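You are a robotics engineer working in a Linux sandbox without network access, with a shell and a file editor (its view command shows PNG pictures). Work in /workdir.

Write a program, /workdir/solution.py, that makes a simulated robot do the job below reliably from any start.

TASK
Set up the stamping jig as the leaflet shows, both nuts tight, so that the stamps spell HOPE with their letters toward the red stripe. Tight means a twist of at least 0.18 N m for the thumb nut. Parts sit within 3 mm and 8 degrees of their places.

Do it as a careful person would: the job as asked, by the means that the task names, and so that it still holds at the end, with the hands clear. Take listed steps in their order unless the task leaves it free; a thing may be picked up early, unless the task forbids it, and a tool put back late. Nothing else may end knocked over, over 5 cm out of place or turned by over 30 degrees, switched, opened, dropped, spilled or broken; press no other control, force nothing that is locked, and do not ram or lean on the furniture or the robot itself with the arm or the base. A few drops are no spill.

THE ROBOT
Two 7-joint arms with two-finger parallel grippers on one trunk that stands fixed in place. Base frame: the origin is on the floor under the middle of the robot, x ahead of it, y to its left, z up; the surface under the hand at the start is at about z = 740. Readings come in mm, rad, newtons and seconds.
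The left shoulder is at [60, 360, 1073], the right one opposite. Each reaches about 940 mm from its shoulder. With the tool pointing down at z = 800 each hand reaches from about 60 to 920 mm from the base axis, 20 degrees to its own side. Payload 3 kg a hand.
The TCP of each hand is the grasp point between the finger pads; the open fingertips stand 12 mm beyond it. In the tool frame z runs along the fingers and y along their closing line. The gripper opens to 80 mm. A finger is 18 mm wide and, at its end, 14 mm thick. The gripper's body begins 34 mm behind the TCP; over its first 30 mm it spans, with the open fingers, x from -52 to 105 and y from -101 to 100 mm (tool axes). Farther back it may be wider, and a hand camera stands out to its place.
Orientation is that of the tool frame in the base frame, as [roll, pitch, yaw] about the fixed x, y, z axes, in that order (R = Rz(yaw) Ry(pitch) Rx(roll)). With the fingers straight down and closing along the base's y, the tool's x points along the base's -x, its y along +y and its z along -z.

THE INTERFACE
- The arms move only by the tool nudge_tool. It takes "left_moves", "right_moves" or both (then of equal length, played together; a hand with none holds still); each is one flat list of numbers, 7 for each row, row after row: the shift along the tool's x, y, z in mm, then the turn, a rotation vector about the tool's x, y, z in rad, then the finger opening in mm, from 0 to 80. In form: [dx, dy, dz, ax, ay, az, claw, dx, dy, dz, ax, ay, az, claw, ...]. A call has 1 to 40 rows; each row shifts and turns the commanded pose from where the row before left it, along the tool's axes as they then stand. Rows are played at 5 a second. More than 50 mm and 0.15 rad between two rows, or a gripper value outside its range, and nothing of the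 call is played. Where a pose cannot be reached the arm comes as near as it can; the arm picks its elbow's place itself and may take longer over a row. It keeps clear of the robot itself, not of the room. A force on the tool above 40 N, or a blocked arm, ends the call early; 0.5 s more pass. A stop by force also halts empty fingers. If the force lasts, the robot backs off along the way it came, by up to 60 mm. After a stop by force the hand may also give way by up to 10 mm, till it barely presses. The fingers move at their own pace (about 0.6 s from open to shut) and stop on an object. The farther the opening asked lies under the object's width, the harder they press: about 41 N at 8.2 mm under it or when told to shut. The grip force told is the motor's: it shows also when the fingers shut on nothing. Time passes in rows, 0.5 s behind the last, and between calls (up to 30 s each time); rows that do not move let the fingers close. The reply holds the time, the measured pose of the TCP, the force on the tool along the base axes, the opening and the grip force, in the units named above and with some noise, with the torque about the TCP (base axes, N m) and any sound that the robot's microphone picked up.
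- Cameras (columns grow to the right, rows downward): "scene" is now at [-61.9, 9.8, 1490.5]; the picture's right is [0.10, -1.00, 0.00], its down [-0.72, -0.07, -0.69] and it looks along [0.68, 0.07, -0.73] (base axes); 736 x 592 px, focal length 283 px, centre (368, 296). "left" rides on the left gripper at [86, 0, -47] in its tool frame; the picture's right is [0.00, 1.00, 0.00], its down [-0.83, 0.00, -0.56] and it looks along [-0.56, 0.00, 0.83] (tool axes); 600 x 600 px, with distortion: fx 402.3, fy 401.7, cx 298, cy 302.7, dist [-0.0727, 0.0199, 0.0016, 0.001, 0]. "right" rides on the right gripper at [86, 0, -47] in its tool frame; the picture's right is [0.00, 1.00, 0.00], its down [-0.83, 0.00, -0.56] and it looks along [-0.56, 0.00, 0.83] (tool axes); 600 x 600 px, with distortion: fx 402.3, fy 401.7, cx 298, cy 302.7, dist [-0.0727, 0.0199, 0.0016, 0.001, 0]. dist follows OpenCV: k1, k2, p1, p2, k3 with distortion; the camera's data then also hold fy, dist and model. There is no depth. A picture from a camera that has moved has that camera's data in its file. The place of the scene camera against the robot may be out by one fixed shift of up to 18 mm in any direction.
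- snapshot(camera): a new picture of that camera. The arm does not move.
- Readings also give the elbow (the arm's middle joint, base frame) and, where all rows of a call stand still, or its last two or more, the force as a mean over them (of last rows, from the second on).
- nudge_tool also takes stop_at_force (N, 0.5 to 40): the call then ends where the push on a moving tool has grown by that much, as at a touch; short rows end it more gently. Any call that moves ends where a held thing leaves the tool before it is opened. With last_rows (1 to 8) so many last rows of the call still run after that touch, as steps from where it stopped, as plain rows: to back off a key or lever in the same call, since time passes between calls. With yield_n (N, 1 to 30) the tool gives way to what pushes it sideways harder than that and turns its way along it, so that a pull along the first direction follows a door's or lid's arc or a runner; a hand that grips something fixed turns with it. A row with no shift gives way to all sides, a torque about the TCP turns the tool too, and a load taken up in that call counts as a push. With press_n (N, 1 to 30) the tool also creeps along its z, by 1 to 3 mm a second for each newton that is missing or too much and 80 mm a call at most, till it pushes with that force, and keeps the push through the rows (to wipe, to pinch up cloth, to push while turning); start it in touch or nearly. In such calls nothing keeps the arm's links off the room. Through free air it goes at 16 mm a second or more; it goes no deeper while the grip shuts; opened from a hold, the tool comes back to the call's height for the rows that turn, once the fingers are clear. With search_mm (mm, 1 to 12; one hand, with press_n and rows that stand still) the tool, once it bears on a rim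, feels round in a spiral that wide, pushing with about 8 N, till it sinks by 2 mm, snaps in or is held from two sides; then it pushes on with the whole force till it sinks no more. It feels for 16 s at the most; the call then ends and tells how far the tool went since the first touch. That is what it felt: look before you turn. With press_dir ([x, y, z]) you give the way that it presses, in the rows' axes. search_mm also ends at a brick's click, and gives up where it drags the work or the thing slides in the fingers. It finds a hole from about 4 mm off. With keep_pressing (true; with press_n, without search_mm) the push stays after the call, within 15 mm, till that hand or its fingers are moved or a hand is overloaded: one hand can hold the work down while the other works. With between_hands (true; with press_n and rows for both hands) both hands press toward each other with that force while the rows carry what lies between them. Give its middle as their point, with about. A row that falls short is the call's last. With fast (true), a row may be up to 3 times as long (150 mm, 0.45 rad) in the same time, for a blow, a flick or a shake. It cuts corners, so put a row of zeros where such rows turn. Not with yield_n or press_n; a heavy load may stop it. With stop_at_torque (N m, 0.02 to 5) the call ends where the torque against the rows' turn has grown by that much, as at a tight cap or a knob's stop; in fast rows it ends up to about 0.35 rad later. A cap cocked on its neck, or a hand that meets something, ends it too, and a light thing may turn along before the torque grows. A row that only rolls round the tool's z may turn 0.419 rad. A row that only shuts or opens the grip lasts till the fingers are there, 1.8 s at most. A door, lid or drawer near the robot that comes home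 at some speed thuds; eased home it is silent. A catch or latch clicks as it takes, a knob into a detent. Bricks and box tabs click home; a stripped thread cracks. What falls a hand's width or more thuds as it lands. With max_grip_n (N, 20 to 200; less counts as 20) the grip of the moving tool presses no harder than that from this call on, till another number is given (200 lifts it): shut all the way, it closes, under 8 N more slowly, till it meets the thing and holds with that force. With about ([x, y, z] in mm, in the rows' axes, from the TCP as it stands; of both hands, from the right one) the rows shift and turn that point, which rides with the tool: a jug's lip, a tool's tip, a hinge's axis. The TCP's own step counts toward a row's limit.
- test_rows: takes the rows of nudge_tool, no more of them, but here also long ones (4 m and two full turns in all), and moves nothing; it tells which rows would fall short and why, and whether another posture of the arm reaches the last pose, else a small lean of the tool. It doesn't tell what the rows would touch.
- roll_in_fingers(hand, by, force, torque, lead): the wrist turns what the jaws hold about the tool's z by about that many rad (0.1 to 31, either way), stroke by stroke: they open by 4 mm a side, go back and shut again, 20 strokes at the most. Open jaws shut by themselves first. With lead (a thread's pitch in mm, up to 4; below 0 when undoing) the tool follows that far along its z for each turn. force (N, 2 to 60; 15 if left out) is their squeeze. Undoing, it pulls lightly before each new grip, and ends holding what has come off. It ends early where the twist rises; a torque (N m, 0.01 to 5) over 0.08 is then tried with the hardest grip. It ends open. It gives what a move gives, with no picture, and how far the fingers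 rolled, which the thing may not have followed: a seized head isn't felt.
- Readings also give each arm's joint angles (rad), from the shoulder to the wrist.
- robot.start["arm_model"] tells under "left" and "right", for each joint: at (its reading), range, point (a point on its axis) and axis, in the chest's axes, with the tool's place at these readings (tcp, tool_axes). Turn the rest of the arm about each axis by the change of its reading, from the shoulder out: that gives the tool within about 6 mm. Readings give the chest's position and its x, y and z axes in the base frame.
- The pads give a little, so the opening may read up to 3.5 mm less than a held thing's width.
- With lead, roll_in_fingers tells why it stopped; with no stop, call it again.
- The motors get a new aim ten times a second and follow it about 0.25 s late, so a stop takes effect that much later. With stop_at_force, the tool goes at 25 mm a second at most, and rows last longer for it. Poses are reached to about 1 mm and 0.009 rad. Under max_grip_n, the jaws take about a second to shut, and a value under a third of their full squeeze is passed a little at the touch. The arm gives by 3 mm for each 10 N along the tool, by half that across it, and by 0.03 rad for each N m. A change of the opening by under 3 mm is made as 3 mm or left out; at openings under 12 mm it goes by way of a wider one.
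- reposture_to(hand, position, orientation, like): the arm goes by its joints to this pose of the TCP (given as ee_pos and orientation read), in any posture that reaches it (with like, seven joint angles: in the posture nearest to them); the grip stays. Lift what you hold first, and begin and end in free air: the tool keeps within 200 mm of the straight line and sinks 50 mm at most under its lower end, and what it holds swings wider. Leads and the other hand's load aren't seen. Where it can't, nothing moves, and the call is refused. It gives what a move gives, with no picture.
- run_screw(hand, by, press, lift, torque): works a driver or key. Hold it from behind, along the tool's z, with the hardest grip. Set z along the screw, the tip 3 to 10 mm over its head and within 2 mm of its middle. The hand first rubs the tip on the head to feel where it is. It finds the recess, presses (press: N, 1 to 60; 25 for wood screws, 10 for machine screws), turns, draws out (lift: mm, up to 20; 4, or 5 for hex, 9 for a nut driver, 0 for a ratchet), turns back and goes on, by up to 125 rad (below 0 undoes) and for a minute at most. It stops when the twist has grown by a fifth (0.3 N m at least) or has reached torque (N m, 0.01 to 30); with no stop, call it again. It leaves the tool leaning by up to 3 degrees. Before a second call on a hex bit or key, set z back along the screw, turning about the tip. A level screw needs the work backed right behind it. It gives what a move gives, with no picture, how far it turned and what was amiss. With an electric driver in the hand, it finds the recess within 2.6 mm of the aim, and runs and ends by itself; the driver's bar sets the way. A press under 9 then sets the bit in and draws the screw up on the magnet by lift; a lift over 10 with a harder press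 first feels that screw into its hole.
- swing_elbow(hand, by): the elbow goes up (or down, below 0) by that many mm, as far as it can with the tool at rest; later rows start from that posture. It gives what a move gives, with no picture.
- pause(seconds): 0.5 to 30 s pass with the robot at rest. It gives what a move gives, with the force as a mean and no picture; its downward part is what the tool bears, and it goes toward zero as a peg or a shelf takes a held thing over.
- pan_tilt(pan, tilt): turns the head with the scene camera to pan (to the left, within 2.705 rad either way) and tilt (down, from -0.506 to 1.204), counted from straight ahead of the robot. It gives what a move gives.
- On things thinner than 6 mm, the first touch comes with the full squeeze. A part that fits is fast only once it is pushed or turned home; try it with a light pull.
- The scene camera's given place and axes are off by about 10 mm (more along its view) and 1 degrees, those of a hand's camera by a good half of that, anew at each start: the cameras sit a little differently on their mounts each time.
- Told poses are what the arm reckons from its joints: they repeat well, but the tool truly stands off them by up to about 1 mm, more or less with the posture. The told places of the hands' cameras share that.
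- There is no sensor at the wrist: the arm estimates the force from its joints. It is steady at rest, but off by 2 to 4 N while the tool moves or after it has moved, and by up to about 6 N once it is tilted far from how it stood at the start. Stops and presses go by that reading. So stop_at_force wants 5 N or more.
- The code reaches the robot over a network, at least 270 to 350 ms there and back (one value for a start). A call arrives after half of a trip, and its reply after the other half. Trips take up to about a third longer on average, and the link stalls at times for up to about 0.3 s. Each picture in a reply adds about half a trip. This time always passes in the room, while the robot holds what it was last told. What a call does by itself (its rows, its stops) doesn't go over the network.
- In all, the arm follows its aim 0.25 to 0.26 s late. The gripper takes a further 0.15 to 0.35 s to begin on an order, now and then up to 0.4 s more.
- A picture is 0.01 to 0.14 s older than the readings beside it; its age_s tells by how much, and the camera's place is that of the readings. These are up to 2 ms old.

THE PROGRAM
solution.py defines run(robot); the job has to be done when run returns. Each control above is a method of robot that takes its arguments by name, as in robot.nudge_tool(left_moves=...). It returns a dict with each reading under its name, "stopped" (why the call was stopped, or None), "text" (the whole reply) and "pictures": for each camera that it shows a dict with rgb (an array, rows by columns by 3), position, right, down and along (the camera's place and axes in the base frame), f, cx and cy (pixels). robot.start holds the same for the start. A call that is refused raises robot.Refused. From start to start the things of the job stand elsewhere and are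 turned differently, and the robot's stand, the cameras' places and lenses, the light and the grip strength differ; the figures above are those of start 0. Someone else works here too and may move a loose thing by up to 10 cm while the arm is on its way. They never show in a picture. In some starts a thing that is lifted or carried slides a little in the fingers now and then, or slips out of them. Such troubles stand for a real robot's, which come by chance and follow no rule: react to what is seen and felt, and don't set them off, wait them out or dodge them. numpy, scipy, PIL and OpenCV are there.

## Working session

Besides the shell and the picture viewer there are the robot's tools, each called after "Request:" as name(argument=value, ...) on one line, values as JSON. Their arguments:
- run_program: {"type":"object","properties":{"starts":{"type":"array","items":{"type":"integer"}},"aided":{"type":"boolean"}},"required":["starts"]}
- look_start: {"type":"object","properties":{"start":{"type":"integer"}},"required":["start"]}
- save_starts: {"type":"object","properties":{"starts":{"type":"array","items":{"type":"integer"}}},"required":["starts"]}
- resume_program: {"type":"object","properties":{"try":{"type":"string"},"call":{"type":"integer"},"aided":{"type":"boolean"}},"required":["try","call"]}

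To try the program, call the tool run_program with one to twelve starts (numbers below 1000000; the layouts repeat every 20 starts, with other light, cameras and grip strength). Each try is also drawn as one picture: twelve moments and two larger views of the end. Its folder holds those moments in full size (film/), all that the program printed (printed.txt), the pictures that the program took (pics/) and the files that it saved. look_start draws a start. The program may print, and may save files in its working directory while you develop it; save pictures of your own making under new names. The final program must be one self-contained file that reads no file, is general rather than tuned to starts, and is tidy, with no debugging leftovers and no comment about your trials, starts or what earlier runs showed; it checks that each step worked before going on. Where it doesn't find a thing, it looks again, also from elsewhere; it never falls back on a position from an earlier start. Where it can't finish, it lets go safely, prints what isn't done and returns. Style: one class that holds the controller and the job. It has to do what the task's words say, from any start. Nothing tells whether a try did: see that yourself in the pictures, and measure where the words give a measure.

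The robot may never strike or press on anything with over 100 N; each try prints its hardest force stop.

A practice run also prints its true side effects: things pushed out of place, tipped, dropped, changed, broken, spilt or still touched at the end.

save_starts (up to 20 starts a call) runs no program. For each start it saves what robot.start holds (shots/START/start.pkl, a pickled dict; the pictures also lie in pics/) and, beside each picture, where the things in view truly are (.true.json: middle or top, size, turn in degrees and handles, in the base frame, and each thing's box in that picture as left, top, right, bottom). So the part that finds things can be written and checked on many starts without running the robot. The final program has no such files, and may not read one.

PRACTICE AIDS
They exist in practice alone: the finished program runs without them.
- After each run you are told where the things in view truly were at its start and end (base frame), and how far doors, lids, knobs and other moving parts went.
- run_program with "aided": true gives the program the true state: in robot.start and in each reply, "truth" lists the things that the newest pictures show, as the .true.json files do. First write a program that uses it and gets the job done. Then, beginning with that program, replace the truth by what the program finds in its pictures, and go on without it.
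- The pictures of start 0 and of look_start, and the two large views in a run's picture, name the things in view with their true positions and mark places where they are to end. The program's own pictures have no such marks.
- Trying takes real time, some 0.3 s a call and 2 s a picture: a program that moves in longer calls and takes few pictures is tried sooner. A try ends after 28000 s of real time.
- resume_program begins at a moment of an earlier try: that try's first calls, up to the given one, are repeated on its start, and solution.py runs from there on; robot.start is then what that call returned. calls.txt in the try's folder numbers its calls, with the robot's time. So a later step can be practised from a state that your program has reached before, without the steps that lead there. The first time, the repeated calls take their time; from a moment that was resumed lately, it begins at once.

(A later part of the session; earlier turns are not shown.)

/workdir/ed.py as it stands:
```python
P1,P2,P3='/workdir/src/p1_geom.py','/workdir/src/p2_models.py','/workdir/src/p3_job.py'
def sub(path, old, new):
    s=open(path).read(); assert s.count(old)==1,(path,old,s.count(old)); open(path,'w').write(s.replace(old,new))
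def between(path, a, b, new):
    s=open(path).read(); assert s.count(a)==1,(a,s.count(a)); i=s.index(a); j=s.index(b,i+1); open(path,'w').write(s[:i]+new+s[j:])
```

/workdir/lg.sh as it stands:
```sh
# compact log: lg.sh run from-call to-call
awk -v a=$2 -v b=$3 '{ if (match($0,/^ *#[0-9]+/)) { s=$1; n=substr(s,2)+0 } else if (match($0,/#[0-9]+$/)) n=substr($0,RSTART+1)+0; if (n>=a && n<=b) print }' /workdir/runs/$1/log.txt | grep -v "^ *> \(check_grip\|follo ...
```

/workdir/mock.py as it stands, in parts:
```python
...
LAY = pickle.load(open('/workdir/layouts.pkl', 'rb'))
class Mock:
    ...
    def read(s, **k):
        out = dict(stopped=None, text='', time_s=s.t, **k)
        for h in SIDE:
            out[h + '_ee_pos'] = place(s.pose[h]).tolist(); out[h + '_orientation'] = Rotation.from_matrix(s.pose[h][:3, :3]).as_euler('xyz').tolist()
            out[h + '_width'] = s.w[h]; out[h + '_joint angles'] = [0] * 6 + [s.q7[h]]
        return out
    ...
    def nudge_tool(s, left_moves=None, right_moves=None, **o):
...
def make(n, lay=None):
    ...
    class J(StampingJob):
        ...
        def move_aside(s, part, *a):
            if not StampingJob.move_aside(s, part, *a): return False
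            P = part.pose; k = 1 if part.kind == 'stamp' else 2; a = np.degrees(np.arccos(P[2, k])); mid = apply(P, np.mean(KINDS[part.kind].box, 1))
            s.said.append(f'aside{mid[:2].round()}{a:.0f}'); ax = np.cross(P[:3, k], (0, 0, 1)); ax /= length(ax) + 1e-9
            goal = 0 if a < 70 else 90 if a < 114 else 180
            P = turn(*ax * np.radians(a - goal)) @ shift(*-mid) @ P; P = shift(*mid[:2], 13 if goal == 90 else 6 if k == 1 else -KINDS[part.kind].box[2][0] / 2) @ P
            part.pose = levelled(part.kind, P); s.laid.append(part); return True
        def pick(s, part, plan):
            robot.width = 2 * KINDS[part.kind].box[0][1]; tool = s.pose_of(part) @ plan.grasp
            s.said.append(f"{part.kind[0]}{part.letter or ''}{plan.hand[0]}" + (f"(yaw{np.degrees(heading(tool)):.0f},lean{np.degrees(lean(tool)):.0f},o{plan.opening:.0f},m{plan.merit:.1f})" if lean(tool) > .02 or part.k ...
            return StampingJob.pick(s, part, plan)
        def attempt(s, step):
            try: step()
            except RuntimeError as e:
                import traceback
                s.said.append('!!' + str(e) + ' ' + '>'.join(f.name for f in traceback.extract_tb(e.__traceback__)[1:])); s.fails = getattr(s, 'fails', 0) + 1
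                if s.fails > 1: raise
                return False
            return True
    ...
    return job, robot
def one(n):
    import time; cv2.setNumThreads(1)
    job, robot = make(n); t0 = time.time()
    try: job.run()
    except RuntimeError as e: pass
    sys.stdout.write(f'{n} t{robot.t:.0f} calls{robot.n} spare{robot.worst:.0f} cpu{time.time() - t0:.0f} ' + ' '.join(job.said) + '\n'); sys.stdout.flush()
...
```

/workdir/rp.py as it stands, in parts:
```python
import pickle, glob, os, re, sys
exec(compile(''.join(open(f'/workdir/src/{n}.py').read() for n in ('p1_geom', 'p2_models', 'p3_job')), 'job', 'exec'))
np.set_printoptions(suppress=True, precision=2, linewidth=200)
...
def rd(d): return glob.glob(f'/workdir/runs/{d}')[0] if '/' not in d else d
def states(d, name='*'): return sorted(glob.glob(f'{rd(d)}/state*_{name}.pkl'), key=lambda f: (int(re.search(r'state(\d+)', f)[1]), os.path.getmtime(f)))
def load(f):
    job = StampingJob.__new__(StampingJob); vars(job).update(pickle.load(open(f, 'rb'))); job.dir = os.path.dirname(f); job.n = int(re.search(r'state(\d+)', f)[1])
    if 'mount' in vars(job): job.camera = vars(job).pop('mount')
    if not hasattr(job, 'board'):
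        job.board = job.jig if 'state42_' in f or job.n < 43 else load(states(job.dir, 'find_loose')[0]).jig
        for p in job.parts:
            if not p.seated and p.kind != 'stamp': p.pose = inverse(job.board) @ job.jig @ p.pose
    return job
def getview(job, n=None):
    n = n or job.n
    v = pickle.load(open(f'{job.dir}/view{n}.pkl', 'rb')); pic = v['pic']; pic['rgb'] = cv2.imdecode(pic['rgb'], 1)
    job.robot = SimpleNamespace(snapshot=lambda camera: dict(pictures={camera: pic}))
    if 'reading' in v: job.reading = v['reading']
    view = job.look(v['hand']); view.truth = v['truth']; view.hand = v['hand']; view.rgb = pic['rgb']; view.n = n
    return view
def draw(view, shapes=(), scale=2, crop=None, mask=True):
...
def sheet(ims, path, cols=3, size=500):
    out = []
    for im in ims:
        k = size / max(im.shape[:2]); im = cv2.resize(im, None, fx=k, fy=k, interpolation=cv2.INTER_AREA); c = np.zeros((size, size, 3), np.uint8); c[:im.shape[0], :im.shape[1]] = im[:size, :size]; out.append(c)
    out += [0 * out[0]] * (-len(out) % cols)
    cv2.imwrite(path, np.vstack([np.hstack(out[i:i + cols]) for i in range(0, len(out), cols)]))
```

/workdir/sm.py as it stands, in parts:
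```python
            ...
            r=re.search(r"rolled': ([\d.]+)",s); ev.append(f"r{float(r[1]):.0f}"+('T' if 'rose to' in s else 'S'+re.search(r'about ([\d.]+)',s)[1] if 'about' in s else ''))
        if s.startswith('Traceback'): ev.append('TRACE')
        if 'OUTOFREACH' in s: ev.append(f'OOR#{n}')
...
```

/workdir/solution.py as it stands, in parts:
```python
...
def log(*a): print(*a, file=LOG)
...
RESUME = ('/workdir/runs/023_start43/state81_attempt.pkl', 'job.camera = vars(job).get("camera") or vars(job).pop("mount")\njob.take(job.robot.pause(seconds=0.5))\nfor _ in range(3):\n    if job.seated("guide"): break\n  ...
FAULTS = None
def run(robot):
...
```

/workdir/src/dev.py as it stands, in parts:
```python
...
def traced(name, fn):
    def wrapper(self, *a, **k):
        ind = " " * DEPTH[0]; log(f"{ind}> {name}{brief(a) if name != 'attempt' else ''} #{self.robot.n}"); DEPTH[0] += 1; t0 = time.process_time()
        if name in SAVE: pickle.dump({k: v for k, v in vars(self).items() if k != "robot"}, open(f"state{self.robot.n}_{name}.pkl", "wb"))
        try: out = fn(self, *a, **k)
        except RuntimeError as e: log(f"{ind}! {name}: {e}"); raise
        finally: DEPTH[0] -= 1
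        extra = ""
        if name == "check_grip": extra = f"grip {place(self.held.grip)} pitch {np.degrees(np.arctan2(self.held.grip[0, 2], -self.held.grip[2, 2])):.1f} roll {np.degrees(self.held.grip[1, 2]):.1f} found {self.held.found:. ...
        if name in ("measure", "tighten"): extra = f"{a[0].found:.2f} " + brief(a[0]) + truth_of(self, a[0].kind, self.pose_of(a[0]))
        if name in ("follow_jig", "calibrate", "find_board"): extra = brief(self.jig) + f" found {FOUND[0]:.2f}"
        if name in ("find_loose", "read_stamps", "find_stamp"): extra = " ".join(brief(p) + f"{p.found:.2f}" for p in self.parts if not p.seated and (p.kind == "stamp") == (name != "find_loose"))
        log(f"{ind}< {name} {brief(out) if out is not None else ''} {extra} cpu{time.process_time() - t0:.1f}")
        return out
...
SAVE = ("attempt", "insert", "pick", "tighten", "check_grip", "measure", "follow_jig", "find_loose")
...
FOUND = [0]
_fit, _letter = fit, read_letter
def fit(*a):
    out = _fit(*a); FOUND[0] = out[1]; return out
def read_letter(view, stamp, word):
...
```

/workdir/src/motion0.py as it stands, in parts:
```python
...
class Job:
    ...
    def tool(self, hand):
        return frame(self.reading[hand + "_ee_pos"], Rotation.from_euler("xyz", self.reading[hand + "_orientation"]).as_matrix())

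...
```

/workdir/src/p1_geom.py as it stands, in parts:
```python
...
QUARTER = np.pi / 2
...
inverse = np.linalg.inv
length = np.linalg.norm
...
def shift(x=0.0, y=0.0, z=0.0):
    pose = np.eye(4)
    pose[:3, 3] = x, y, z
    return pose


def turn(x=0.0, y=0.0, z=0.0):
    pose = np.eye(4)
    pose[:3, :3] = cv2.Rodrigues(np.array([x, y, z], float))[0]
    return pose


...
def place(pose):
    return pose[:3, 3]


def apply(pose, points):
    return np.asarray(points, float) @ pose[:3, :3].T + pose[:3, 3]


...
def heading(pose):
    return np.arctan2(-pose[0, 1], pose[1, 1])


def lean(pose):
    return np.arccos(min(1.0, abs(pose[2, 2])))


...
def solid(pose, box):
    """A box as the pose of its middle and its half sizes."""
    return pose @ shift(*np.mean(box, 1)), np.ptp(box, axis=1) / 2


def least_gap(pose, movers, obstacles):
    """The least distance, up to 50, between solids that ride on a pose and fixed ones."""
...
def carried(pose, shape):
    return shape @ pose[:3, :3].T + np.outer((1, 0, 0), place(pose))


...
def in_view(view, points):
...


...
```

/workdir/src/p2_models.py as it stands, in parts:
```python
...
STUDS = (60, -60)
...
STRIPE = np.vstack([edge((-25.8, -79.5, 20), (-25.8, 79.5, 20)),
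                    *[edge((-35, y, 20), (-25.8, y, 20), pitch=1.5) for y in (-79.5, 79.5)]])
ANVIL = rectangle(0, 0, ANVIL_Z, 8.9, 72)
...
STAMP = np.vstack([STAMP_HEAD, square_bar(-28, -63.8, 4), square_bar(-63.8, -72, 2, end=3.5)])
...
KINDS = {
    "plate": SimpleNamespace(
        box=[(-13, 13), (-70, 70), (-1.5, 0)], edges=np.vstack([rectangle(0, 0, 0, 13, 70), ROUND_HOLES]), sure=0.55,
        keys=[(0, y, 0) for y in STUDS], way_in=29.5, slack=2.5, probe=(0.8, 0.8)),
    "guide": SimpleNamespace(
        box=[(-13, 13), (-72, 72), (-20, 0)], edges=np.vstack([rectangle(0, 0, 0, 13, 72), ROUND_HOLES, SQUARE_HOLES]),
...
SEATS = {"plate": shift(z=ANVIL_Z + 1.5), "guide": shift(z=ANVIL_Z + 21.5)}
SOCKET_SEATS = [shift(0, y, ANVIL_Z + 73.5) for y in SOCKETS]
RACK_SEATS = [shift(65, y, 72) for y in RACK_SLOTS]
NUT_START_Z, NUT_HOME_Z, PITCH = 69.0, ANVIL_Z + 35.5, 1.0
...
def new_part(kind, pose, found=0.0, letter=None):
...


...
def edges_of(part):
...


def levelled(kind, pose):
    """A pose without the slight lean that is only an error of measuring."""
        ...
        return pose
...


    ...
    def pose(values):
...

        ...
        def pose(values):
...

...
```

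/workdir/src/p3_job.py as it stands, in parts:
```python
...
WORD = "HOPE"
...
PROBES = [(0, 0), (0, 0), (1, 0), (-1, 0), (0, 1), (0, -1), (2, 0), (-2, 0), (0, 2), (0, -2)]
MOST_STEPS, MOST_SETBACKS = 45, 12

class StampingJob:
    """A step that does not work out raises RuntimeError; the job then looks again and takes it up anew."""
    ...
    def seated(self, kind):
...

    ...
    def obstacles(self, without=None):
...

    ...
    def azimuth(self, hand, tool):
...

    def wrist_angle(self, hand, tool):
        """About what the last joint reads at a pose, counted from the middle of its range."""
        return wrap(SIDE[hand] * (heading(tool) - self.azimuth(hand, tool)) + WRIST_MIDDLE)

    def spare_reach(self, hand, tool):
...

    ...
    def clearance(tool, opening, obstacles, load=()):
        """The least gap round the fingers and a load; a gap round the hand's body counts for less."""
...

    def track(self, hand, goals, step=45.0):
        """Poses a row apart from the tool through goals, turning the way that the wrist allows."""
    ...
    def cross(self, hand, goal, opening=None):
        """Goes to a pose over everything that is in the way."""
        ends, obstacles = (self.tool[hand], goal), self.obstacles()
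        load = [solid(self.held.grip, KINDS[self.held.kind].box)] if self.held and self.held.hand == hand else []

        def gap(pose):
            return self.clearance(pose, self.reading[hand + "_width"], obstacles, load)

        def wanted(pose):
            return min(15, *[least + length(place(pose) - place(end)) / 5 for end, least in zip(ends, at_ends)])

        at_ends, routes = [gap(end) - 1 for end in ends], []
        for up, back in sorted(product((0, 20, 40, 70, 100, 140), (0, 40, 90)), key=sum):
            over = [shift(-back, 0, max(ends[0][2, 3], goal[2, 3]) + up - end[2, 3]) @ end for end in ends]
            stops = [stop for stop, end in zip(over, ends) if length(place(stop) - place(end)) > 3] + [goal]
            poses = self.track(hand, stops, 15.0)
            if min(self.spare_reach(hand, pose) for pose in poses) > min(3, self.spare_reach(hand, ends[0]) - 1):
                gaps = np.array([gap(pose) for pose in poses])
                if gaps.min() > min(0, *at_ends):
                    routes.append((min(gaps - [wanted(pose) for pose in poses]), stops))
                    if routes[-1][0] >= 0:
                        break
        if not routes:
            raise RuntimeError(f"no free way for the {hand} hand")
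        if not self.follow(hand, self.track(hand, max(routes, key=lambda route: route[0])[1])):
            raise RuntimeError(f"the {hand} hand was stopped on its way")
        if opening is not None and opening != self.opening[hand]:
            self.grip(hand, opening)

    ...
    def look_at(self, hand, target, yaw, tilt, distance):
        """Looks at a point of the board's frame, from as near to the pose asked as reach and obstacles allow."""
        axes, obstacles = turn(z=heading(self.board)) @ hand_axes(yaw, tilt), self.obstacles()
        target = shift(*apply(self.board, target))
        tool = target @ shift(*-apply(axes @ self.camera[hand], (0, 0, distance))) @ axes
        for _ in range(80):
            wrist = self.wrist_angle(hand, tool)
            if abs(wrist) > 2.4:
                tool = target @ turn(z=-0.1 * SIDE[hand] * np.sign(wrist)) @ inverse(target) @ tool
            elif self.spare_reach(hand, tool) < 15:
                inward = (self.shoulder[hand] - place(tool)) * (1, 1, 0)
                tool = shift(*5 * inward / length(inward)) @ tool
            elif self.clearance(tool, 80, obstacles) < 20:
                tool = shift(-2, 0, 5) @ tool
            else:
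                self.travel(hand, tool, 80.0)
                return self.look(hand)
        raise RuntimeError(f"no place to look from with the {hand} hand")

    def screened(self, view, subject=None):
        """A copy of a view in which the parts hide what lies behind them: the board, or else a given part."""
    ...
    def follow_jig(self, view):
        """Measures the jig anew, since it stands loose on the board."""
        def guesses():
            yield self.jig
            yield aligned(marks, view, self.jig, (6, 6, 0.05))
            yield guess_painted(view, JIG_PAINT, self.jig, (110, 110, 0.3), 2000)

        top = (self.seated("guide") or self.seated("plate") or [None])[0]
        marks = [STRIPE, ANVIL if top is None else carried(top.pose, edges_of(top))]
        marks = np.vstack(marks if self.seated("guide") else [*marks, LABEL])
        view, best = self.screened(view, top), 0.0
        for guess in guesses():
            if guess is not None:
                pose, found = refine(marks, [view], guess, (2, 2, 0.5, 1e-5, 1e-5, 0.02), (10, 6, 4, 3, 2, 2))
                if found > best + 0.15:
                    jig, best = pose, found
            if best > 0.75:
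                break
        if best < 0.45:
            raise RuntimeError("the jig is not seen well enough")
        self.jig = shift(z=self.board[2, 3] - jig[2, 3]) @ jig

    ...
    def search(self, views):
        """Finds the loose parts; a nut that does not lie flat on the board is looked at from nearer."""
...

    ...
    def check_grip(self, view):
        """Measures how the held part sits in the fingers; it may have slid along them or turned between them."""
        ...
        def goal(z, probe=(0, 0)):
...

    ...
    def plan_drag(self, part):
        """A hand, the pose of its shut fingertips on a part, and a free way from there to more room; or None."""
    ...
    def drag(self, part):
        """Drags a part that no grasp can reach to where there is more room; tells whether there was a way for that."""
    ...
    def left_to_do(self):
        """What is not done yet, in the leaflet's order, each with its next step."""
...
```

```bash
cd /workdir && sh lg.sh 023_start55 0 60 | cut -c1-150 | head -12; echo; sh lg.sh 023_start55 92 116 | cut -c1-190; echo;  sh lg.sh 023_start55 325 372 | cut -c1-190 | grep -v "^ < lower_to -"; grep -B3 "found 0.49" runs/023_start4[58]/log.txt | grep "follow_jig" | cut -c1-150
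```

```text
 > prepare() #0
 > find_board() #0
 < find_board <[585.9 98.1 749. ] yaw-0.3> found 0.00 
 > calibrate(right) #3
 < calibrate <[586.6 99.9 748.9]> found 0.98 
 > read_stamps() #15
 < measure True 0.66 stamp<[ 64.7 -125.2 71.9] yaw-0.5> ERR[-0.7 -0.4 -0.2] tilt0 yaw-90.0 
letter O [0.44 0.79 0.52 0.14]
 < measure True 0.63 stamp<[ 63.9 -166.1 72.1] yaw2.2> ERR[-1.6 -1.3 0. ] tilt0 yaw-90.0 
letter E [0.51 0.46 0.71 0.89]
 < measure True 0.72 stamp<[ 63.7 -204.3 72. ] yaw-0.8> ERR[-1.8 0.5 -0. ] tilt0 yaw-90.0 
letter H [0.95 0.43 0.63 0.27]

 < lower_to 29.99 
 < check_grip grip [ 1.14 -0.3 -3.08] pitch -0.3 roll -0.0 found 0.92 at <[-0.1 -0.5 77.2] yaw179.9 lean0.3> ERR[-0.4 0.5 1.1] tilt0 yaw-90.0 
 < check_grip grip [ 1.15 -0.3 -3.07] pitch -0.3 roll -0.0 found 0.93 at <[ 0.4 -0.4 87.1] yaw179.9 lean0.3> ERR[0.1 0.6 1. ] tilt0 yaw-90.0 
 < follow_jig <[586.6 100.2 748.9] yaw-0.2> found 1.00 
 < lower_to 2.98 
 < check_grip grip [ 1.16 -0.31 -3.06] pitch -0.3 roll -0.0 found 0.91 at <[ 0.1 0. 50. ] yaw-179.8 lean0.2> ERR[-0.3 1.1 0.9] tilt0 yaw-90.0 
 < follow_jig <[586.4 99.6 748.9]> found 0.91 
 < measure True 0.94 guide<[ 0. -0.1 49.5] yaw-180.0> ERR[-0.6 0.4 0.3] tilt0 yaw-90.0 
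 < confirm <[586.4 99.4 798.3] yaw-180.0> 
 > mount_nut() #115
 < need (nut<[ 24.1 -223.1 14.5]>,nut<[-92.1 -19.9 6.7] yaw0.4 lean24.8>) 
 < choose_grasp plan[r <[0. 0. 1.6] yaw-179.7> o40 m5.2] 
 > pick(nut<[ 24.1 -223.1 14.5]>,plan[r <[0. 0. 1.6] yaw-179.7> o40 m5.2]) #115

 < lower_to 23.32 
 < check_grip grip [ 1.75 0.64 -7.09] pitch 0.1 roll 0.7 found 0.78 at <[ 0.4 -29.5 133.1] yaw-0.0 lean0.3> ERR[ 0.3 -3.2 1. ] tilt1 yaw-89.0 
 < follow_jig <[584.7 99. 748.9] yaw0.8> found 1.00 
 < lower_to 23.02 
 < check_grip grip [-1.28 0.55 -5.2 ] pitch 0.0 roll 0.0 found 0.95 at <[ -0.8 -27. 131.4] yaw0.0 lean1.0> ERR[-0.3 0.1 -1.7] tilt1 yaw-89.0 
 < follow_jig <[584.5 99. 748.9] yaw0.8> found 1.00 
 < lower_to 21.01 
 < check_grip grip [-1.1 0.59 -5.2 ] pitch -0.0 roll 0.0 found 0.83 at <[ 0.7 -29.8 133.5] yaw-0.0 lean0.2> ERR[-0.4 0.3 -1.6] tilt1 yaw-89.0 
 < follow_jig <[584.6 99.1 748.9] yaw0.8> found 1.00 
 < lower_to 1.31 
 < follow_jig <[584.5 99. 748.9] yaw0.8> found 1.00 
 < measure True 1.00 stampE<[ 0.4 -31.3 101.3] yaw-0.3> ERR[-0.7 -2.2 0.2] tilt0 yaw-89.0 
 < confirm <[585.3 67.8 850.2] yaw0.5> 
 > inspect() #370
runs/023_start45/log.txt-   > follow_jig(view194) #194
runs/023_start45/log.txt:   < follow_jig  <[638.8  99.8 748.2] yaw1.2 lean0.0> found 0.49 cpu0.8
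runs/023_start48/log.txt-  > follow_jig(view209) #209
runs/023_start48/log.txt:  < follow_jig  <[736.2  50.3 748.8] yaw-0.2 lean0.0> found 0.49 cpu0.7
```

```bash
cd /workdir && export OMP_NUM_THREADS=1 OPENBLAS_NUM_THREADS=1 && sh lg.sh 023_start55 20 92 | cut -c1-170 | grep -v "measure True\|letter" | head -30; sh lg.sh 023_start55 305 327 | cut -c1-190 | grep "check_grip\|follow"; cat > t24.py <<'E'
from rp import *
ims=[]
for d,n in [(45,194),(48,209)]:
    f=f'/workdir/runs/023_start{d}/state{n}_follow_jig.pkl'; job=load(f); v=getview(job); job.follow_jig(v)
    top = (job.seated("guide") or job.seated("plate") or [None])[0]
    marks = np.vstack([STRIPE, ANVIL if top is None else carried(top.pose, edges_of(top))])
    v2=job.screened(v,top)
    ims.append(draw(v2,[(marks,job.jig)]))
for f in [f for f in states('023_start55','check_grip') if 310<int(re.search(r'state(\d+)',f)[1])<350][:4]:
    job=load(f); v=getview(job); job.check_grip(v); print(job.n,place(job.held.grip),job.held.found); ims.append(draw(v,[(STAMP,v.tool@job.held.grip)],3,60))
sheet(ims,'v/a.png',3,600)
E
python t24.py
```

```text
 > calibrate(left) #23
 < calibrate <[586.5 99.9 748.9] yaw-0.1> found 0.97 
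 < follow_jig <[586.5 99.9 748.9] yaw-0.1> found 0.99 
 > find_loose((view19,view21,view23,view38,view40,view42)) #42
 < find_loose plate<[-25.6 189.8 11.8] yaw180.0>1.00 guide<[ 44.4 189.9 20.4] yaw180.0>1.00 nut<[-92.2 -19.8 6.7] yaw0.4 lean23.8>0.87 nut<[ 24.1 -223.1 14.5]>0.95 
 > find_loose((view45,view47,view49,view19,view21,view23,view38,view40)) #49
 < find_loose plate<[-25.6 189.8 11.8] yaw180.0>1.00 guide<[ 44.4 189.9 20.4] yaw180.0>1.00 nut<[-92.1 -19.9 6.7] yaw0.4 lean24.8>0.87 nut<[ 24.1 -223.1 14.5]>0.95 
 < prepare 
 > mount_bar(plate) #49
 < need (plate<[-25.6 189.8 11.8] yaw180.0>) 
 < choose_grasp plan[l <[-0. -0. 6.] yaw90.0> o40 m11.5] 
 > pick(plate<[-25.6 189.8 11.8] yaw180.0>,plan[l <[-0. -0. 6.] yaw90.0> o40 m11.5]) #49
 < lower_to -0.14 
 < check_grip grip [ 0.75 -0.33 5.96] pitch 0.2 roll 0.0 found 0.90 at <[-25.5 190.6 57.2] yaw180.0 lean0.4> ERR[0.3 0.5 0.3] tilt0 yaw-90.0 
 > insert(<[ 0. 0. 29.3] yaw180.0>) #60
 < check_grip grip [ 0.6 -0.33 5.95] pitch 0.3 roll 0.0 found 0.90 at <[-0. 0.1 70.2] yaw-180.0 lean0.3> ERR[-0.5 0. 0.4] tilt0 yaw-90.0 
 < follow_jig <[586.8 100.1 748.9] yaw-0.2> found 1.00 
 < lower_to 2.77 
 < check_grip grip [ 0.48 -0.34 5.95] pitch 0.3 roll 0.0 found 0.80 at <[-0.1 -0.1 29.6] yaw179.8 lean0.2> ERR[-0.3 0. -0.3] tilt0 yaw-90.0 
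 < follow_jig <[586.7 100. 748.9] yaw-0.3> found 0.92 
 < confirm <[586.7 99.8 778.4] yaw179.7> 
 > mount_bar(guide) #76
 < need (guide<[ 44.4 189.9 20.4] yaw180.0>) 
 < choose_grasp plan[l <[-0. -0. -2.] yaw90.0> o40 m11.5] 
 > pick(guide<[ 44.4 189.9 20.4] yaw180.0>,plan[l <[-0. -0. -2.] yaw90.0> o40 m11.5]) #76
 < lower_to -1.09 
 < check_grip grip [ 1.2 -0.29 -3.09] pitch -0.2 roll 0.0 found 0.89 at <[ 43.7 191.1 66.2] yaw-180.0 lean0.4> ERR[0.3 0.9 1.1] tilt0 yaw-90.0 
 > insert(<[ 0. 0. 49.3] yaw180.0>) #87
 < check_grip grip [ 1.22 -0.29 -3.08] pitch -0.2 roll 0.0 found 0.91 at <[ 0.6 -0.1 87.6] yaw-180.0 lean0.3> ERR[0.2 0.9 0.5] tilt1 yaw-90.0 
 < follow_jig <[586.8 100.1 748.9] yaw-0.2> found 1.00 
 < follow_jig <[584.6 99.3 748.9] yaw0.8> found 0.95 
 < check_grip grip [ 0.46 0.17 -6.8 ] pitch 0.1 roll 0.0 found 0.78 at <[ 65.1 -167. 117.9] yaw-0.1 lean0.2> ERR[-0. -1.8 0.8] tilt0 yaw-89.0 
 < check_grip grip [ 1.72 0.47 -7.09] pitch 0.1 roll 0.7 found 0.83 at <[ -0.8 -30.7 134.7] yaw-0.1 lean0.5> ERR[ 0.5 -2.4 0.6] tilt0 yaw-89.0 
 < follow_jig <[584.7 99.2 748.9] yaw0.8> found 1.00 
316 [ 0.46  0.17 -6.8 ] 0.7750128469159526
318 [ 1.72  0.47 -7.09] 0.8257620139200179
332 [ 1.75  0.64 -7.09] 0.7798119821856099
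340 [-1.28  0.55 -5.2 ] 0.9544467310751638
```

View /workdir/v/a.png

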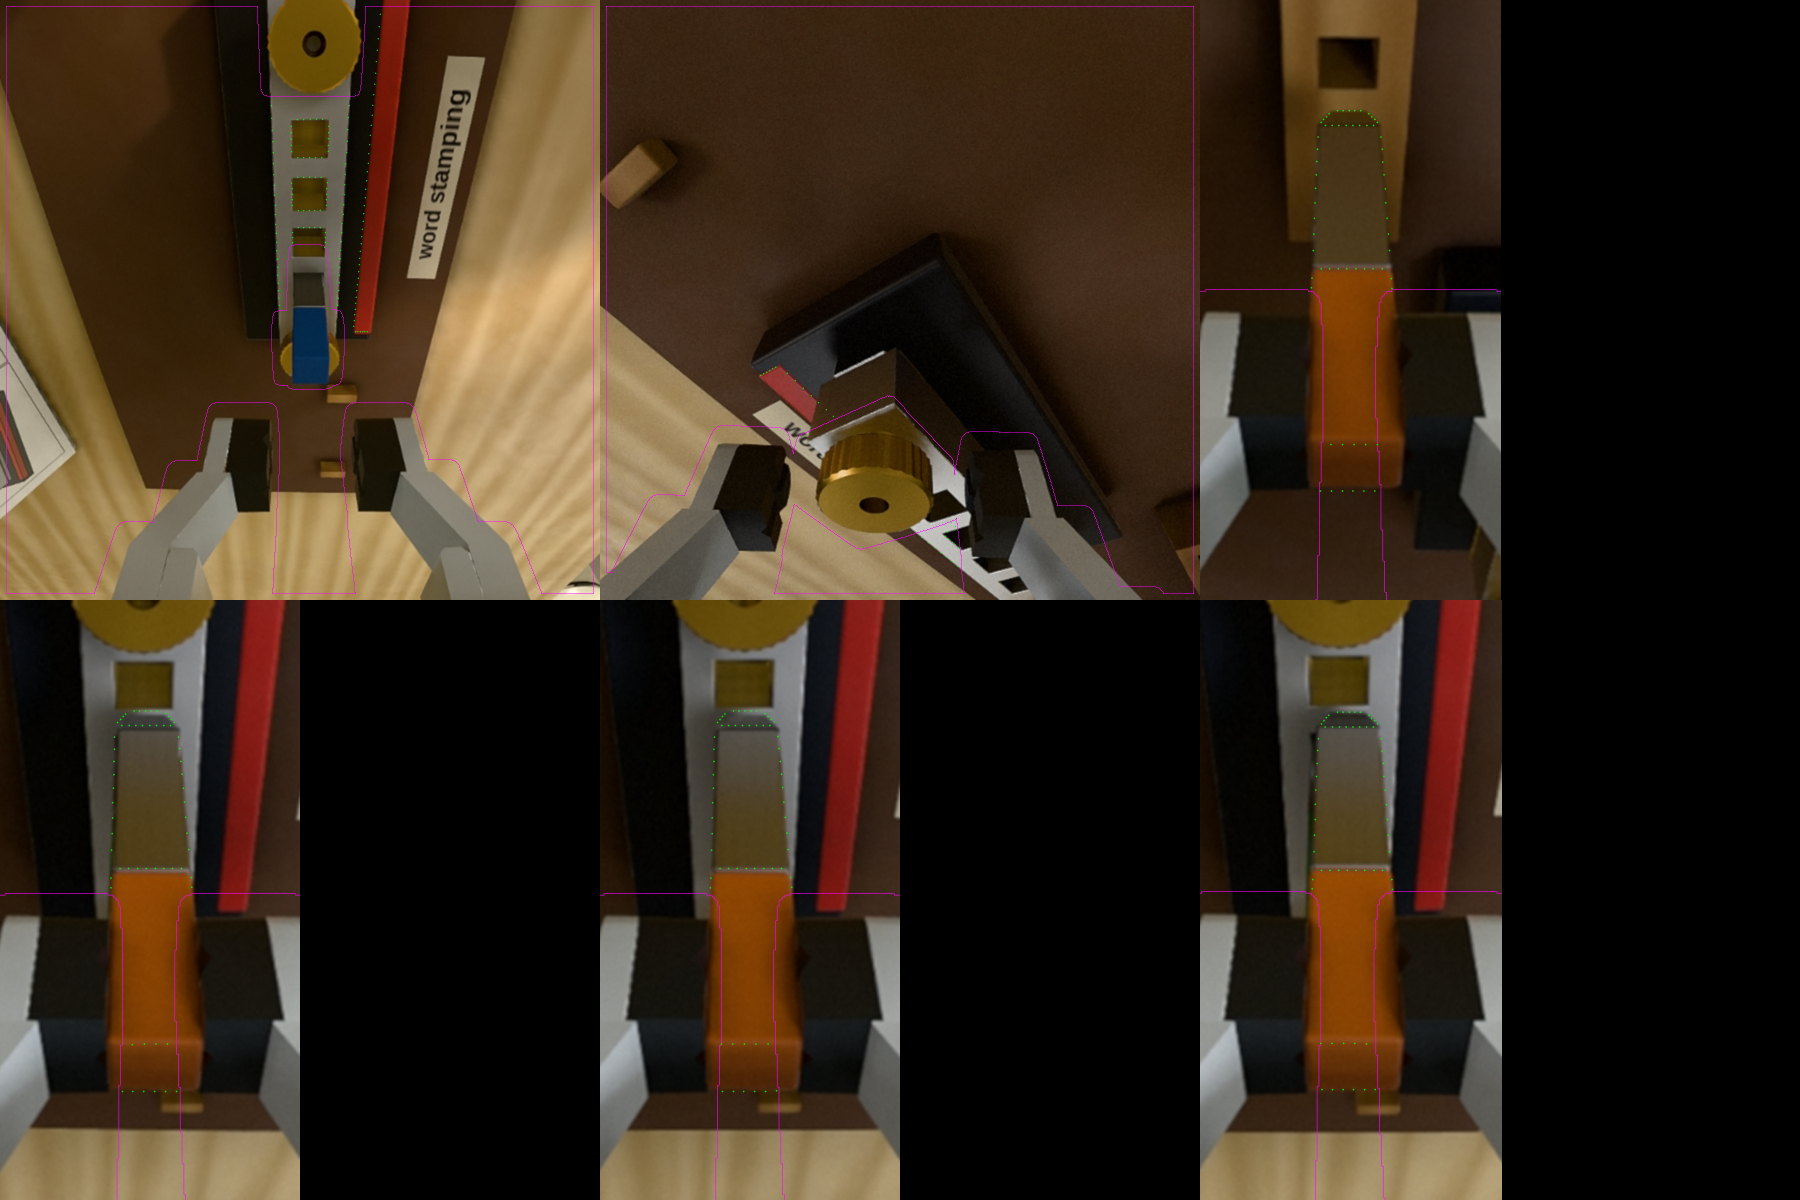

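```bash
cd /workdir && export OMP_NUM_THREADS=1 OPENBLAS_NUM_THREADS=1 && python - <<'E'
from ed import *
sub(P3,'''        view, best = self.screened(view, top), 0.0
''','''        view, best = self.screened(view, top), 0.0
        if in_view(view, apply(self.jig, marks[:, 0])).mean() < 0.15:
            return
''')
sub(P3,'''"""Measures the jig anew, since it stands loose on the board."""''','''"""Measures the jig anew, if enough of it is in view, since it stands loose on the board."""''')
sub(P3,'MOST_STEPS, MOST_SETBACKS = 45, 12','MOST_STEPS, MOST_SETBACKS = 80, 20')
sub('mock.py','''        def pick(s, part, plan):''','''        def drag(s, part):
            plan = s.plan_drag(part)
            if not plan: return False
            robot.width = 0; s.target = None; top = plan[1][2, 3]; old = robot.low; robot.low = lambda h: robot.pose[h][2, 3] - top if robot.pose[h][2, 3] > top - .1 or 1 else 0
            s.plan_drag = lambda part: plan
            try: StampingJob.drag(s, part)
            finally: del s.plan_drag, robot.low
            P = inverse(s.board) @ shift(*.87 * plan[2]) @ s.board @ part.pose; mid = apply(P, np.mean(KINDS[part.kind].box, 1))
            if abs(mid[0] - 30) > 110 or abs(mid[1]) > 280: P = shift(z=-9 * (P[2, 3] > (0 if part.kind == 'stamp' else -KINDS[part.kind].box[2][0] - 3))) @ P
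            part.pose = P; s.laid.append(part); s.said.append(f'drag{plan[0][0]}{mid[:2].round()}'); return True
        def pick(s, part, plan):''')
s=open('src/dev.py').read()
s=s.replace("    out = _fit(*a); FOUND[0] = out[1]; return out","    out = _fit(*a); FOUND[0] = max(FOUND[0], out[1]); return out").replace("t0 = time.process_time()\n        if name in SAVE","t0 = time.process_time(); FOUND[0] = 0\n        if name in SAVE")
open('src/dev.py','w').write(s)
E
cat > mc.py <<'E'
"""mc.py kind first count: random awkward places for one part; planning only."""
import sys; kind, first, count = sys.argv[1], int(sys.argv[2]), int(sys.argv[3])
exec(open('/workdir/mock.py').read().split('def one(n)')[0])
def case(seed):
    import time; cv2.setNumThreads(1); R = np.random.default_rng(seed); n = R.choice(sorted(LAY)); job, robot = make(n); lay = LAY[n]
    job.board = job.jig = lay['jig']; job.leaflet = lay['leaflet']; job.prepared = True; job.once = 1; job.camera_offset = dict(left=np.eye(4), right=np.eye(4))
    def seat(k, pose, letter=None): p = new_part(k, pose, 1, letter); p.seated = p.tight = True; job.parts.append(p)
    k = R.integers(4) if kind == 'stamp' else 0; base = kind.split('-')[0]; stage = ['plate', 'guide', 'nut', 'stamp'].index(base)
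    for i, l in enumerate(WORD):
        if i < k: seat('stamp', SOCKET_SEATS[i], l)
        elif i > k or kind != 'stamp': job.parts.append(new_part('stamp', RACK_SEATS['OEHP'.index(l)], 1, l))
    for kk, p in lay['parts']:
        st = ['plate', 'guide', 'nut'].index(kk)
        if st > stage: job.parts.append(new_part(kk, levelled(kk, p.copy()), 1))
        elif st < stage and kk != 'nut': seat(kk, SEATS[kk])
    for y in (STUDS if kind == 'stamp' else STUDS[1:] if base == 'nut' else []): seat('nut', shift(0, y, NUT_HOME_Z))
    box = KINDS[base].box
    while True:
        x, y = R.uniform(-125, 140), R.uniform(*dict(stamp=(-290, 130), nut=(-290, 150)).get(base, (-60, 290))); yaw = R.uniform(-np.pi, np.pi)
        if stage < 2: yaw = R.normal() * .4
        floor = 0 if abs(x - 30) < 110 and abs(y) < 280 else -9
        face = dict(stamp=turn(x=QUARTER), nut=np.eye(4), plate=np.eye(4), guide=np.eye(4)).get(kind); h = 6 if kind == 'stamp' else -box[2][0] / 2
        if kind == 'nut-up': face = turn(x=np.pi)
        if kind == 'nut-rim': face = turn(x=QUARTER); h = 13
        P = shift(x, y, floor + h) @ turn(z=yaw) @ face @ shift(*-np.mean(box, 1))
        if least_gap(job.board @ shift(z=.5) @ P, [solid(np.eye(4), box)], job.obstacles()) > .3: break
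    part = new_part(base, levelled(base, P), 1, WORD[k] if kind == 'stamp' else None); job.parts.append(part); t0 = time.time()
    try:
        for _ in range(9):
            if part.seated: break
            job.attempt(job.left_to_do()[0][1])
            if job.held: job.said.append('HELD'); break
    except (RuntimeError, AssertionError) as e: job.said.append(repr(e)[:60])
    sys.stdout.write(f"{'ok  ' if part.seated else 'FAIL'} {seed} lay{n} k{k} ({x:.0f},{y:.0f}) yaw{np.degrees(yaw):.0f} cpu{time.time() - t0:.0f} " + ' '.join(job.said) + '\n'); sys.stdout.flush()
from multiprocessing import Pool
Pool(2).map(case, range(first, first + count), 1)
E
timeout 560 python mc.py stamp 0 40 > /tmp/mc_stamp.txt 2>&1; grep -c ^ok /tmp/mc_stamp.txt; grep -c drag /tmp/mc_stamp.txt; grep -v ^ok /tmp/mc_stamp.txt | cut -c1-330; grep "^ok" /tmp/mc_stamp.txt | head -12 | cut -c1-230
```

```text
0
2
<string>:69: RuntimeWarning: invalid value encountered in arccos
FAIL 2 lay17 k1 (24,-227) yaw-24 cpu12 sOr(yaw59,lean23,o26,m10.1) aside[ -20. -230.]nan sPr sEr !!the stamp cannot be reached mount_stamp>work_on
FAIL 4 lay15 k3 (11,120) yaw-151 cpu10 sEr(yaw-37,lean10,o26,m9.3) aside[-50. 190.]0 sEr(yaw168,lean42,o26,m11.4) !!no free way for the right hand mount_stamp>work_on><genexpr>><lambda>>stand_stamp_up>move>pick>pick>travel>cross sEr(yaw168,lean42,o26,m11.4) !!no free way for the right hand mount_stamp>work_on><genexpr>><lambda>>
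<string>:69: RuntimeWarning: invalid value encountered in arccos
FAIL 5 lay14 k3 (89,-74) yaw-77 cpu14 sEr(yaw20,lean1,o26,m11.1) aside[ -20. -150.]nan !!the stamp cannot be reached mount_stamp>work_on
FAIL 7 lay19 k2 (113,36) yaw-99 cpu13 sPr(yaw-9,lean2,o26,m10.8) aside[ 15. 190.]nan sEr !!the stamp cannot be reached mount_stamp>work_on
FAIL 21 lay8 k3 (42,122) yaw-28 cpu17 sEl(yaw63,lean22,o23,m10.9) aside[-20. 190.]nan !!the stamp cannot be reached mount_stamp>work_on
FAIL 36 lay10 k0 (-38,-118) yaw57 cpu38 sHr(yaw166,lean22,o26,m9.8) aside[ -50. -150.]nan sOr sPr sEr !!the stamp cannot be reached mount_stamp>work_on
multiprocessing.pool.RemoteTraceback: 
"""
Traceback (most recent call last):
  File "/workdir/mc.py", line 31, in case
    job.attempt(job.left_to_do()[0][1])
    ~~~~~~~~~~~^^^^^^^^^^^^^^^^^^^^^^^^
  File "<string>", line 89, in attempt
  File "job", line 1416, in mount_stamp
    self.work_on(stamps, lambda stamp: self.set_stamp(stamp) if lean(stamp.pose) < 0.5 else self.stand_stamp_up(stamp))
    ~~~~~~~~~~~~^^^^^^^^^^^^^^^^^^^^^^^^^^^^^^^^^^^^^^^^^^^^^^^^^^^^^^^^^^^^^^^^^^^^^^^^^^^^^^^^^^^^^^^^^^^^^^^^^^^^^^^
  File "job", line 1324, in work_on
    if not any(step(part) for step in (*steps, self.drag) for part in parts):
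           ~~~^^^^^^^^^^^^^^^^^^^^^^^^^^^^^^^^^^^^^^^^^^^^^^^^^^^^^^^^^^^^^^
  File "job", line 1324, in <genexpr>
    if not any(step(part) for step in (*steps, self.drag) for part in parts):
               ~~~~^^^^^^
  File "job", line 1416, in <lambda>
    self.work_on(stamps, lambda stamp: self.set_stamp(stamp) if lean(stamp.pose) < 0.5 else self.stand_stamp_up(stamp))
                                                                                            ~~~~~~~~~~~~~~~~~~~^^^^^^^
  File "job", line 1433, in stand_stamp_up
    if not self.find_label(stamp):
           ~~~~~~~~~~~~~~~^^^^^^^
  File "job", line 1036, in find_label
    stamp.pose = stamp.pose @ label_turn([self.screened(view, stamp) for view in views], self.pose_of(stamp), self.colours[stamp.letter])
                                                                                                              ~~~~~~~~~~~~^^^^^^^^^^^^^^
KeyError: 'P'
"""

The above exception was the direct cause of the following exception:

Traceback (most recent call last):
  File "/workdir/mc.py", line 36, in <module>
    Pool(2).map(case, range(first, first + count), 1)
    ~~~~~~~~~~~^^^^^^^^^^^^^^^^^^^^^^^^^^^^^^^^^^^^^^
KeyError: 'P'
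```

```bash
cd /workdir && export OMP_NUM_THREADS=1 OPENBLAS_NUM_THREADS=1 && sed -i 's/np.arccos(P\[2, k\])/np.arccos(np.clip(P[2, k], -1, 1))/' mock.py && sed -i 's/job.once = 1;/job.once = 1; job.colours = dict.fromkeys(WORD, 0);/' mc.py && timeout 570 python mc.py stamp 0 50 > /tmp/mc_stamp.txt 2>&1; grep -c ^ok /tmp/mc_stamp.txt; grep -c drag /tmp/mc_stamp.txt; grep -v ^ok /tmp/mc_stamp.txt | sed 's/mount_stamp>work_on><genexpr>><lambda>>//g' | cut -c1-260; grep "^ok" /tmp/mc_stamp.txt | grep "drag\|!!" | head -12 | cut -c1-230
```

```text
49
1
FAIL 4 lay15 k3 (11,120) yaw-151 cpu12 sEr(yaw-37,lean10,o26,m9.3) aside[-50. 190.]0 sEr(yaw168,lean42,o26,m11.4) !!no free way for the right hand stand_stamp_up>move>pick>pick>travel>cross sEr(yaw168,lean42,o26,m11.4) !!no free way for the right hand stand_st
ok   41 lay14 k3 (100,-143) yaw4 cpu22 dragr[ 120. -135.] sEr(yaw94,lean4,o26,m11.3) aside[ -20. -150.]0 sEr(yaw-77,lean44,o26,m8.4) sEr
```

```bash
cd /workdir && export OMP_NUM_THREADS=1 OPENBLAS_NUM_THREADS=1 && sed 's/^from multiprocessing.*//; s/^Pool(2).*//' mc.py > /tmp/mcd.py && cat >> /tmp/mcd.py <<'E'
_c=StampingJob.cross
def cross(self,hand,goal,opening=None):
    try: return _c(self,hand,goal,opening)
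    except RuntimeError:
        ends=(self.tool[hand],goal); ob=self.obstacles(); W=lambda *a: sys.stdout.write(' '.join(map(str,a))+'\n')
        W([ (place(inverse(self.board)@e).round(),round(np.degrees(heading(e))),round(np.degrees(lean(e))),round(self.spare_reach(hand,e)),round(self.wrist_angle(hand,e),2)) for e in ends])
        for up,back in [(0,0),(20,0),(40,0),(70,0),(70,90),(100,90),(140,90)]:
            over=[shift(-back,0,max(ends[0][2,3],goal[2,3])+up-e[2,3])@e for e in ends]; P=self.track(hand,over+[goal],15.)
            W(up,back,round(min(self.spare_reach(hand,p) for p in P)),round(min(self.clearance(p,self.reading[hand+'_width'],ob) for p in P)))
        raise SystemExit
StampingJob.cross=cross
case(first)
E
python /tmp/mcd.py stamp 4 1
```

```text
[(array([-70., 195.,  63.]), -11, 8, 18, np.float64(2.15)), (array([-78., 196.,  62.]), 168, 42, 43, np.float64(-0.84))]
0 0 -54 36
20 0 -53 36
40 0 -53 36
70 0 -53 36
70 90 -11 36
100 90 -13 36
140 90 -17 36
```

```bash
cd /workdir && export OMP_NUM_THREADS=1 OPENBLAS_NUM_THREADS=1 && python - <<'E'
from ed import *
sub(P3,'''product((0, 20, 40, 70, 100, 140), (0, 40, 90)), key=sum):
            over = [shift(-back, 0, max(ends[0][2, 3], goal[2, 3]) + up - end[2, 3]) @ end for end in ends]''','''product((0, 20, 40, 70, 100, 140), (0, 40, 90, 180)), key=sum):
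            over = [shift(z=max(ends[0][2, 3], goal[2, 3]) + up - end[2, 3]) @ self.drawn_in(hand, end, back) for end in ends]''')
sub(P3,'''    def wrist_angle(self''','''    def drawn_in(self, hand, tool, by):
        """A pose, shifted level toward the shoulder."""
        return shift(*apply(turn(z=self.azimuth(hand, tool)), (-by, 0, 0))) @ tool

    def wrist_angle(self''')
sub(P3,'''                inward = (self.shoulder[hand] - place(tool)) * (1, 1, 0)
                tool = shift(*5 * inward / length(inward)) @ tool
''','''                tool = self.drawn_in(hand, tool, 5)
''')
E
python mc.py stamp 4 1; for k in guide plate; do timeout 270 python mc.py $k 0 50 > /tmp/mc_$k.txt 2>&1; echo $k $(grep -c ^ok /tmp/mc_$k.txt) $(grep -c drag /tmp/mc_$k.txt); grep -v ^ok /tmp/mc_$k.txt | sed 's/>work_on><genexpr>><lambda>>//g' | cut -c1-260; grep "^ok" /tmp/mc_$k.txt | grep "drag\|!!" | head -6 | cut -c1-230; done
```

```text
ok   4 lay15 k3 (11,120) yaw-151 cpu7 sEr(yaw-37,lean10,o26,m9.3) aside[-50. 190.]0 sEr(yaw168,lean42,o26,m11.4) sEr
guide 50 4
ok   11 lay3 k0 (121,-35) yaw17 cpu5 dragr[93. -8.] gl(yaw-73,lean13,o40,m11.3)
ok   22 lay16 k0 (137,238) yaw-8 cpu5 dragl[115. 238.] gl(yaw82,lean8,o40,m11.1)
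ok   36 lay10 k0 (123,16) yaw-18 cpu5 dragl[103.   8.] gl(yaw-108,lean7,o38,m10.7)
ok   42 lay2 k0 (134,206) yaw-0 cpu8 dragl[112. 206.] gl(yaw90,lean18,o40,m10.9)
plate 45 12
FAIL 1 lay11 k0 (127,-10) yaw21 cpu11 !!the plate cannot be reached <lambda>>mount_bar>work_on !!no plate is in sight <lambda>>mount_bar>need RuntimeError('no plate is in sight')
FAIL 6 lay11 k0 (134,229) yaw-13 cpu8 !!the plate cannot be reached <lambda>>mount_bar>work_on !!no plate is in sight <lambda>>mount_bar>need RuntimeError('no plate is in sight')
FAIL 15 lay18 k0 (91,61) yaw9 cpu12 !!the plate cannot be reached <lambda>>mount_bar>work_on !!no plate is in sight <lambda>>mount_bar>need RuntimeError('no plate is in sight')
FAIL 21 lay8 k0 (135,88) yaw-5 cpu10 !!the plate cannot be reached <lambda>>mount_bar>work_on !!no plate is in sight <lambda>>mount_bar>need RuntimeError('no plate is in sight')
FAIL 36 lay10 k0 (123,16) yaw-18 cpu12 !!the plate cannot be reached <lambda>>mount_bar>work_on !!no plate is in sight <lambda>>mount_bar>need RuntimeError('no plate is in sight')
ok   2 lay17 k0 (68,6) yaw6 cpu4 dragr[83. 21.] pl
ok   4 lay15 k0 (121,2) yaw-15 cpu8 dragl[99.  2.] pl(yaw-105,lean3,o40,m8.1)
ok   7 lay19 k0 (113,211) yaw-10 cpu12 dragl[104. 191.] pl(yaw-100,lean4,o39,m7.5)
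ok   11 lay3 k0 (121,-35) yaw17 cpu6 dragl[93. -8.] pl(yaw-73,lean0,o39,m10.7)
ok   20 lay18 k0 (-103,-9) yaw4 cpu7 dragr[-118.    6.] pl(yaw-86,lean0,o35,m10.9)
ok   22 lay16 k0 (137,238) yaw-8 cpu8 dragl[113. 294.] pl(yaw-98,lean6,o40,m6.1)
```

```bash
cd /workdir && export OMP_NUM_THREADS=1 OPENBLAS_NUM_THREADS=1 && for k in nut nut-up nut-rim; do python mc.py $k 0 30 > /tmp/mc_$k.txt 2>&1; echo $k $(grep -c ^ok /tmp/mc_$k.txt) $(grep -c drag /tmp/mc_$k.txt); grep -v ^ok /tmp/mc_$k.txt | sed 's/>work_on><genexpr>><lambda>>//g' | head -6| cut -c1-300; grep "^ok" /tmp/mc_$k.txt | grep "drag\|!!\|aside" | head -4 | cut -c1-260; done
```

```text
nut 29 0
FAIL 1 lay11 k0 (127,-227) yaw162 cpu12 !!the nut cannot be reached mount_nut>work_on !!no nut is in sight mount_nut>need RuntimeError('no nut is in sight')
ok   8 lay15 k0 (137,-150) yaw104 cpu36 nl(yaw-0,lean5,o40,m5.3) aside[ -20. -150.]0 nr(yaw30,lean0,o40,m11.5)
ok   13 lay18 k0 (102,67) yaw-86 cpu10 nr(yaw-155,lean29,o40,m10.6) aside[ 15. 190.]0 nl(yaw-90,lean0,o40,m11.5)
ok   15 lay18 k0 (26,-226) yaw79 cpu33 nr(yaw-177,lean8,o38,m11.2) aside[  15. -230.]0 nr(yaw177,lean0,o40,m11.4)
ok   14 lay3 k0 (65,-84) yaw26 cpu42 nr(yaw115,lean11,o40,m10.7) aside[ -20. -150.]0 nr(yaw30,lean0,o40,m11.5)
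Still running in the background as job /tmp/bash_jobs.1000/556afebc11e7 (pid 6806).
```

```bash
cd /workdir && cat > faults.txt <<'E'
def setup(job, robot, np, log, KINDS):
    R = np.random.default_rng(int(abs(np.array(robot.start["left_ee_pos"]).sum() * 1000 + robot.start["pictures"]["left"]["rgb"][:9, :9].sum())))
    todo = dict(stamp=3, nut=1, guide=int(R.random() < .5), plate=int(R.random() < .5)); armed = [False]; done = set()
    insert = job.insert
    def ins(seat, *a):
        p = job.held; key = p.letter or p.kind
        armed[0] = todo[p.kind] > 0 and key not in done and abs(seat[1, 3]) < 100 and (p.kind != "stamp" or R.random() < .85)
        if armed[0]: todo[p.kind] -= 1; done.add(key)
        return insert(seat, *a)
    job.insert = ins
    def hook(name, kw):
        if armed[0] and name == "nudge_tool" and job.held and job.held.hand + "_moves" in kw:
            key = job.held.hand + "_moves"; rows = np.reshape(kw[key], (-1, 7)); armed[0] = False
            k = R.integers(0, len(rows) + 1); w = 2 * KINDS[job.held.kind].box[0][1] + 10
            rows = np.vstack([rows[:k + 2], np.zeros((7, 7))]); rows[:, 6] = 0; rows[k:k + 4, 6] = w
            kw[key] = [float(x) for x in rows[:40].ravel()]; log("DROP", job.held.kind, k)
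            job.robot.r.nudge_tool(**kw); job.robot.n += 1; kw[key] = [0.0] * 21
    job.robot.hook = hook
setup(job, robot, np, log, KINDS)
E
cat > mkfault.py <<'E'
import sys
s=''.join(open(f'/workdir/src/{n}.py').read() for n in ('p1_geom','p2_models','p3_job','dev'))
open('/workdir/solution.py','w').write(s.replace('FAULTS = None','FAULTS = '+repr(open(sys.argv[1]).read())))
E
python - <<'E'
s=open('/workdir/sm.py').read()
s=s.replace("        if s.startswith('Traceback')","        if s.startswith('DROP'): ev.append('DROP')\n        if s.startswith('Traceback')").replace("[:520]","[:1100]")
open('/workdir/sm.py','w').write(s)
E
```

```text
(no output)
```

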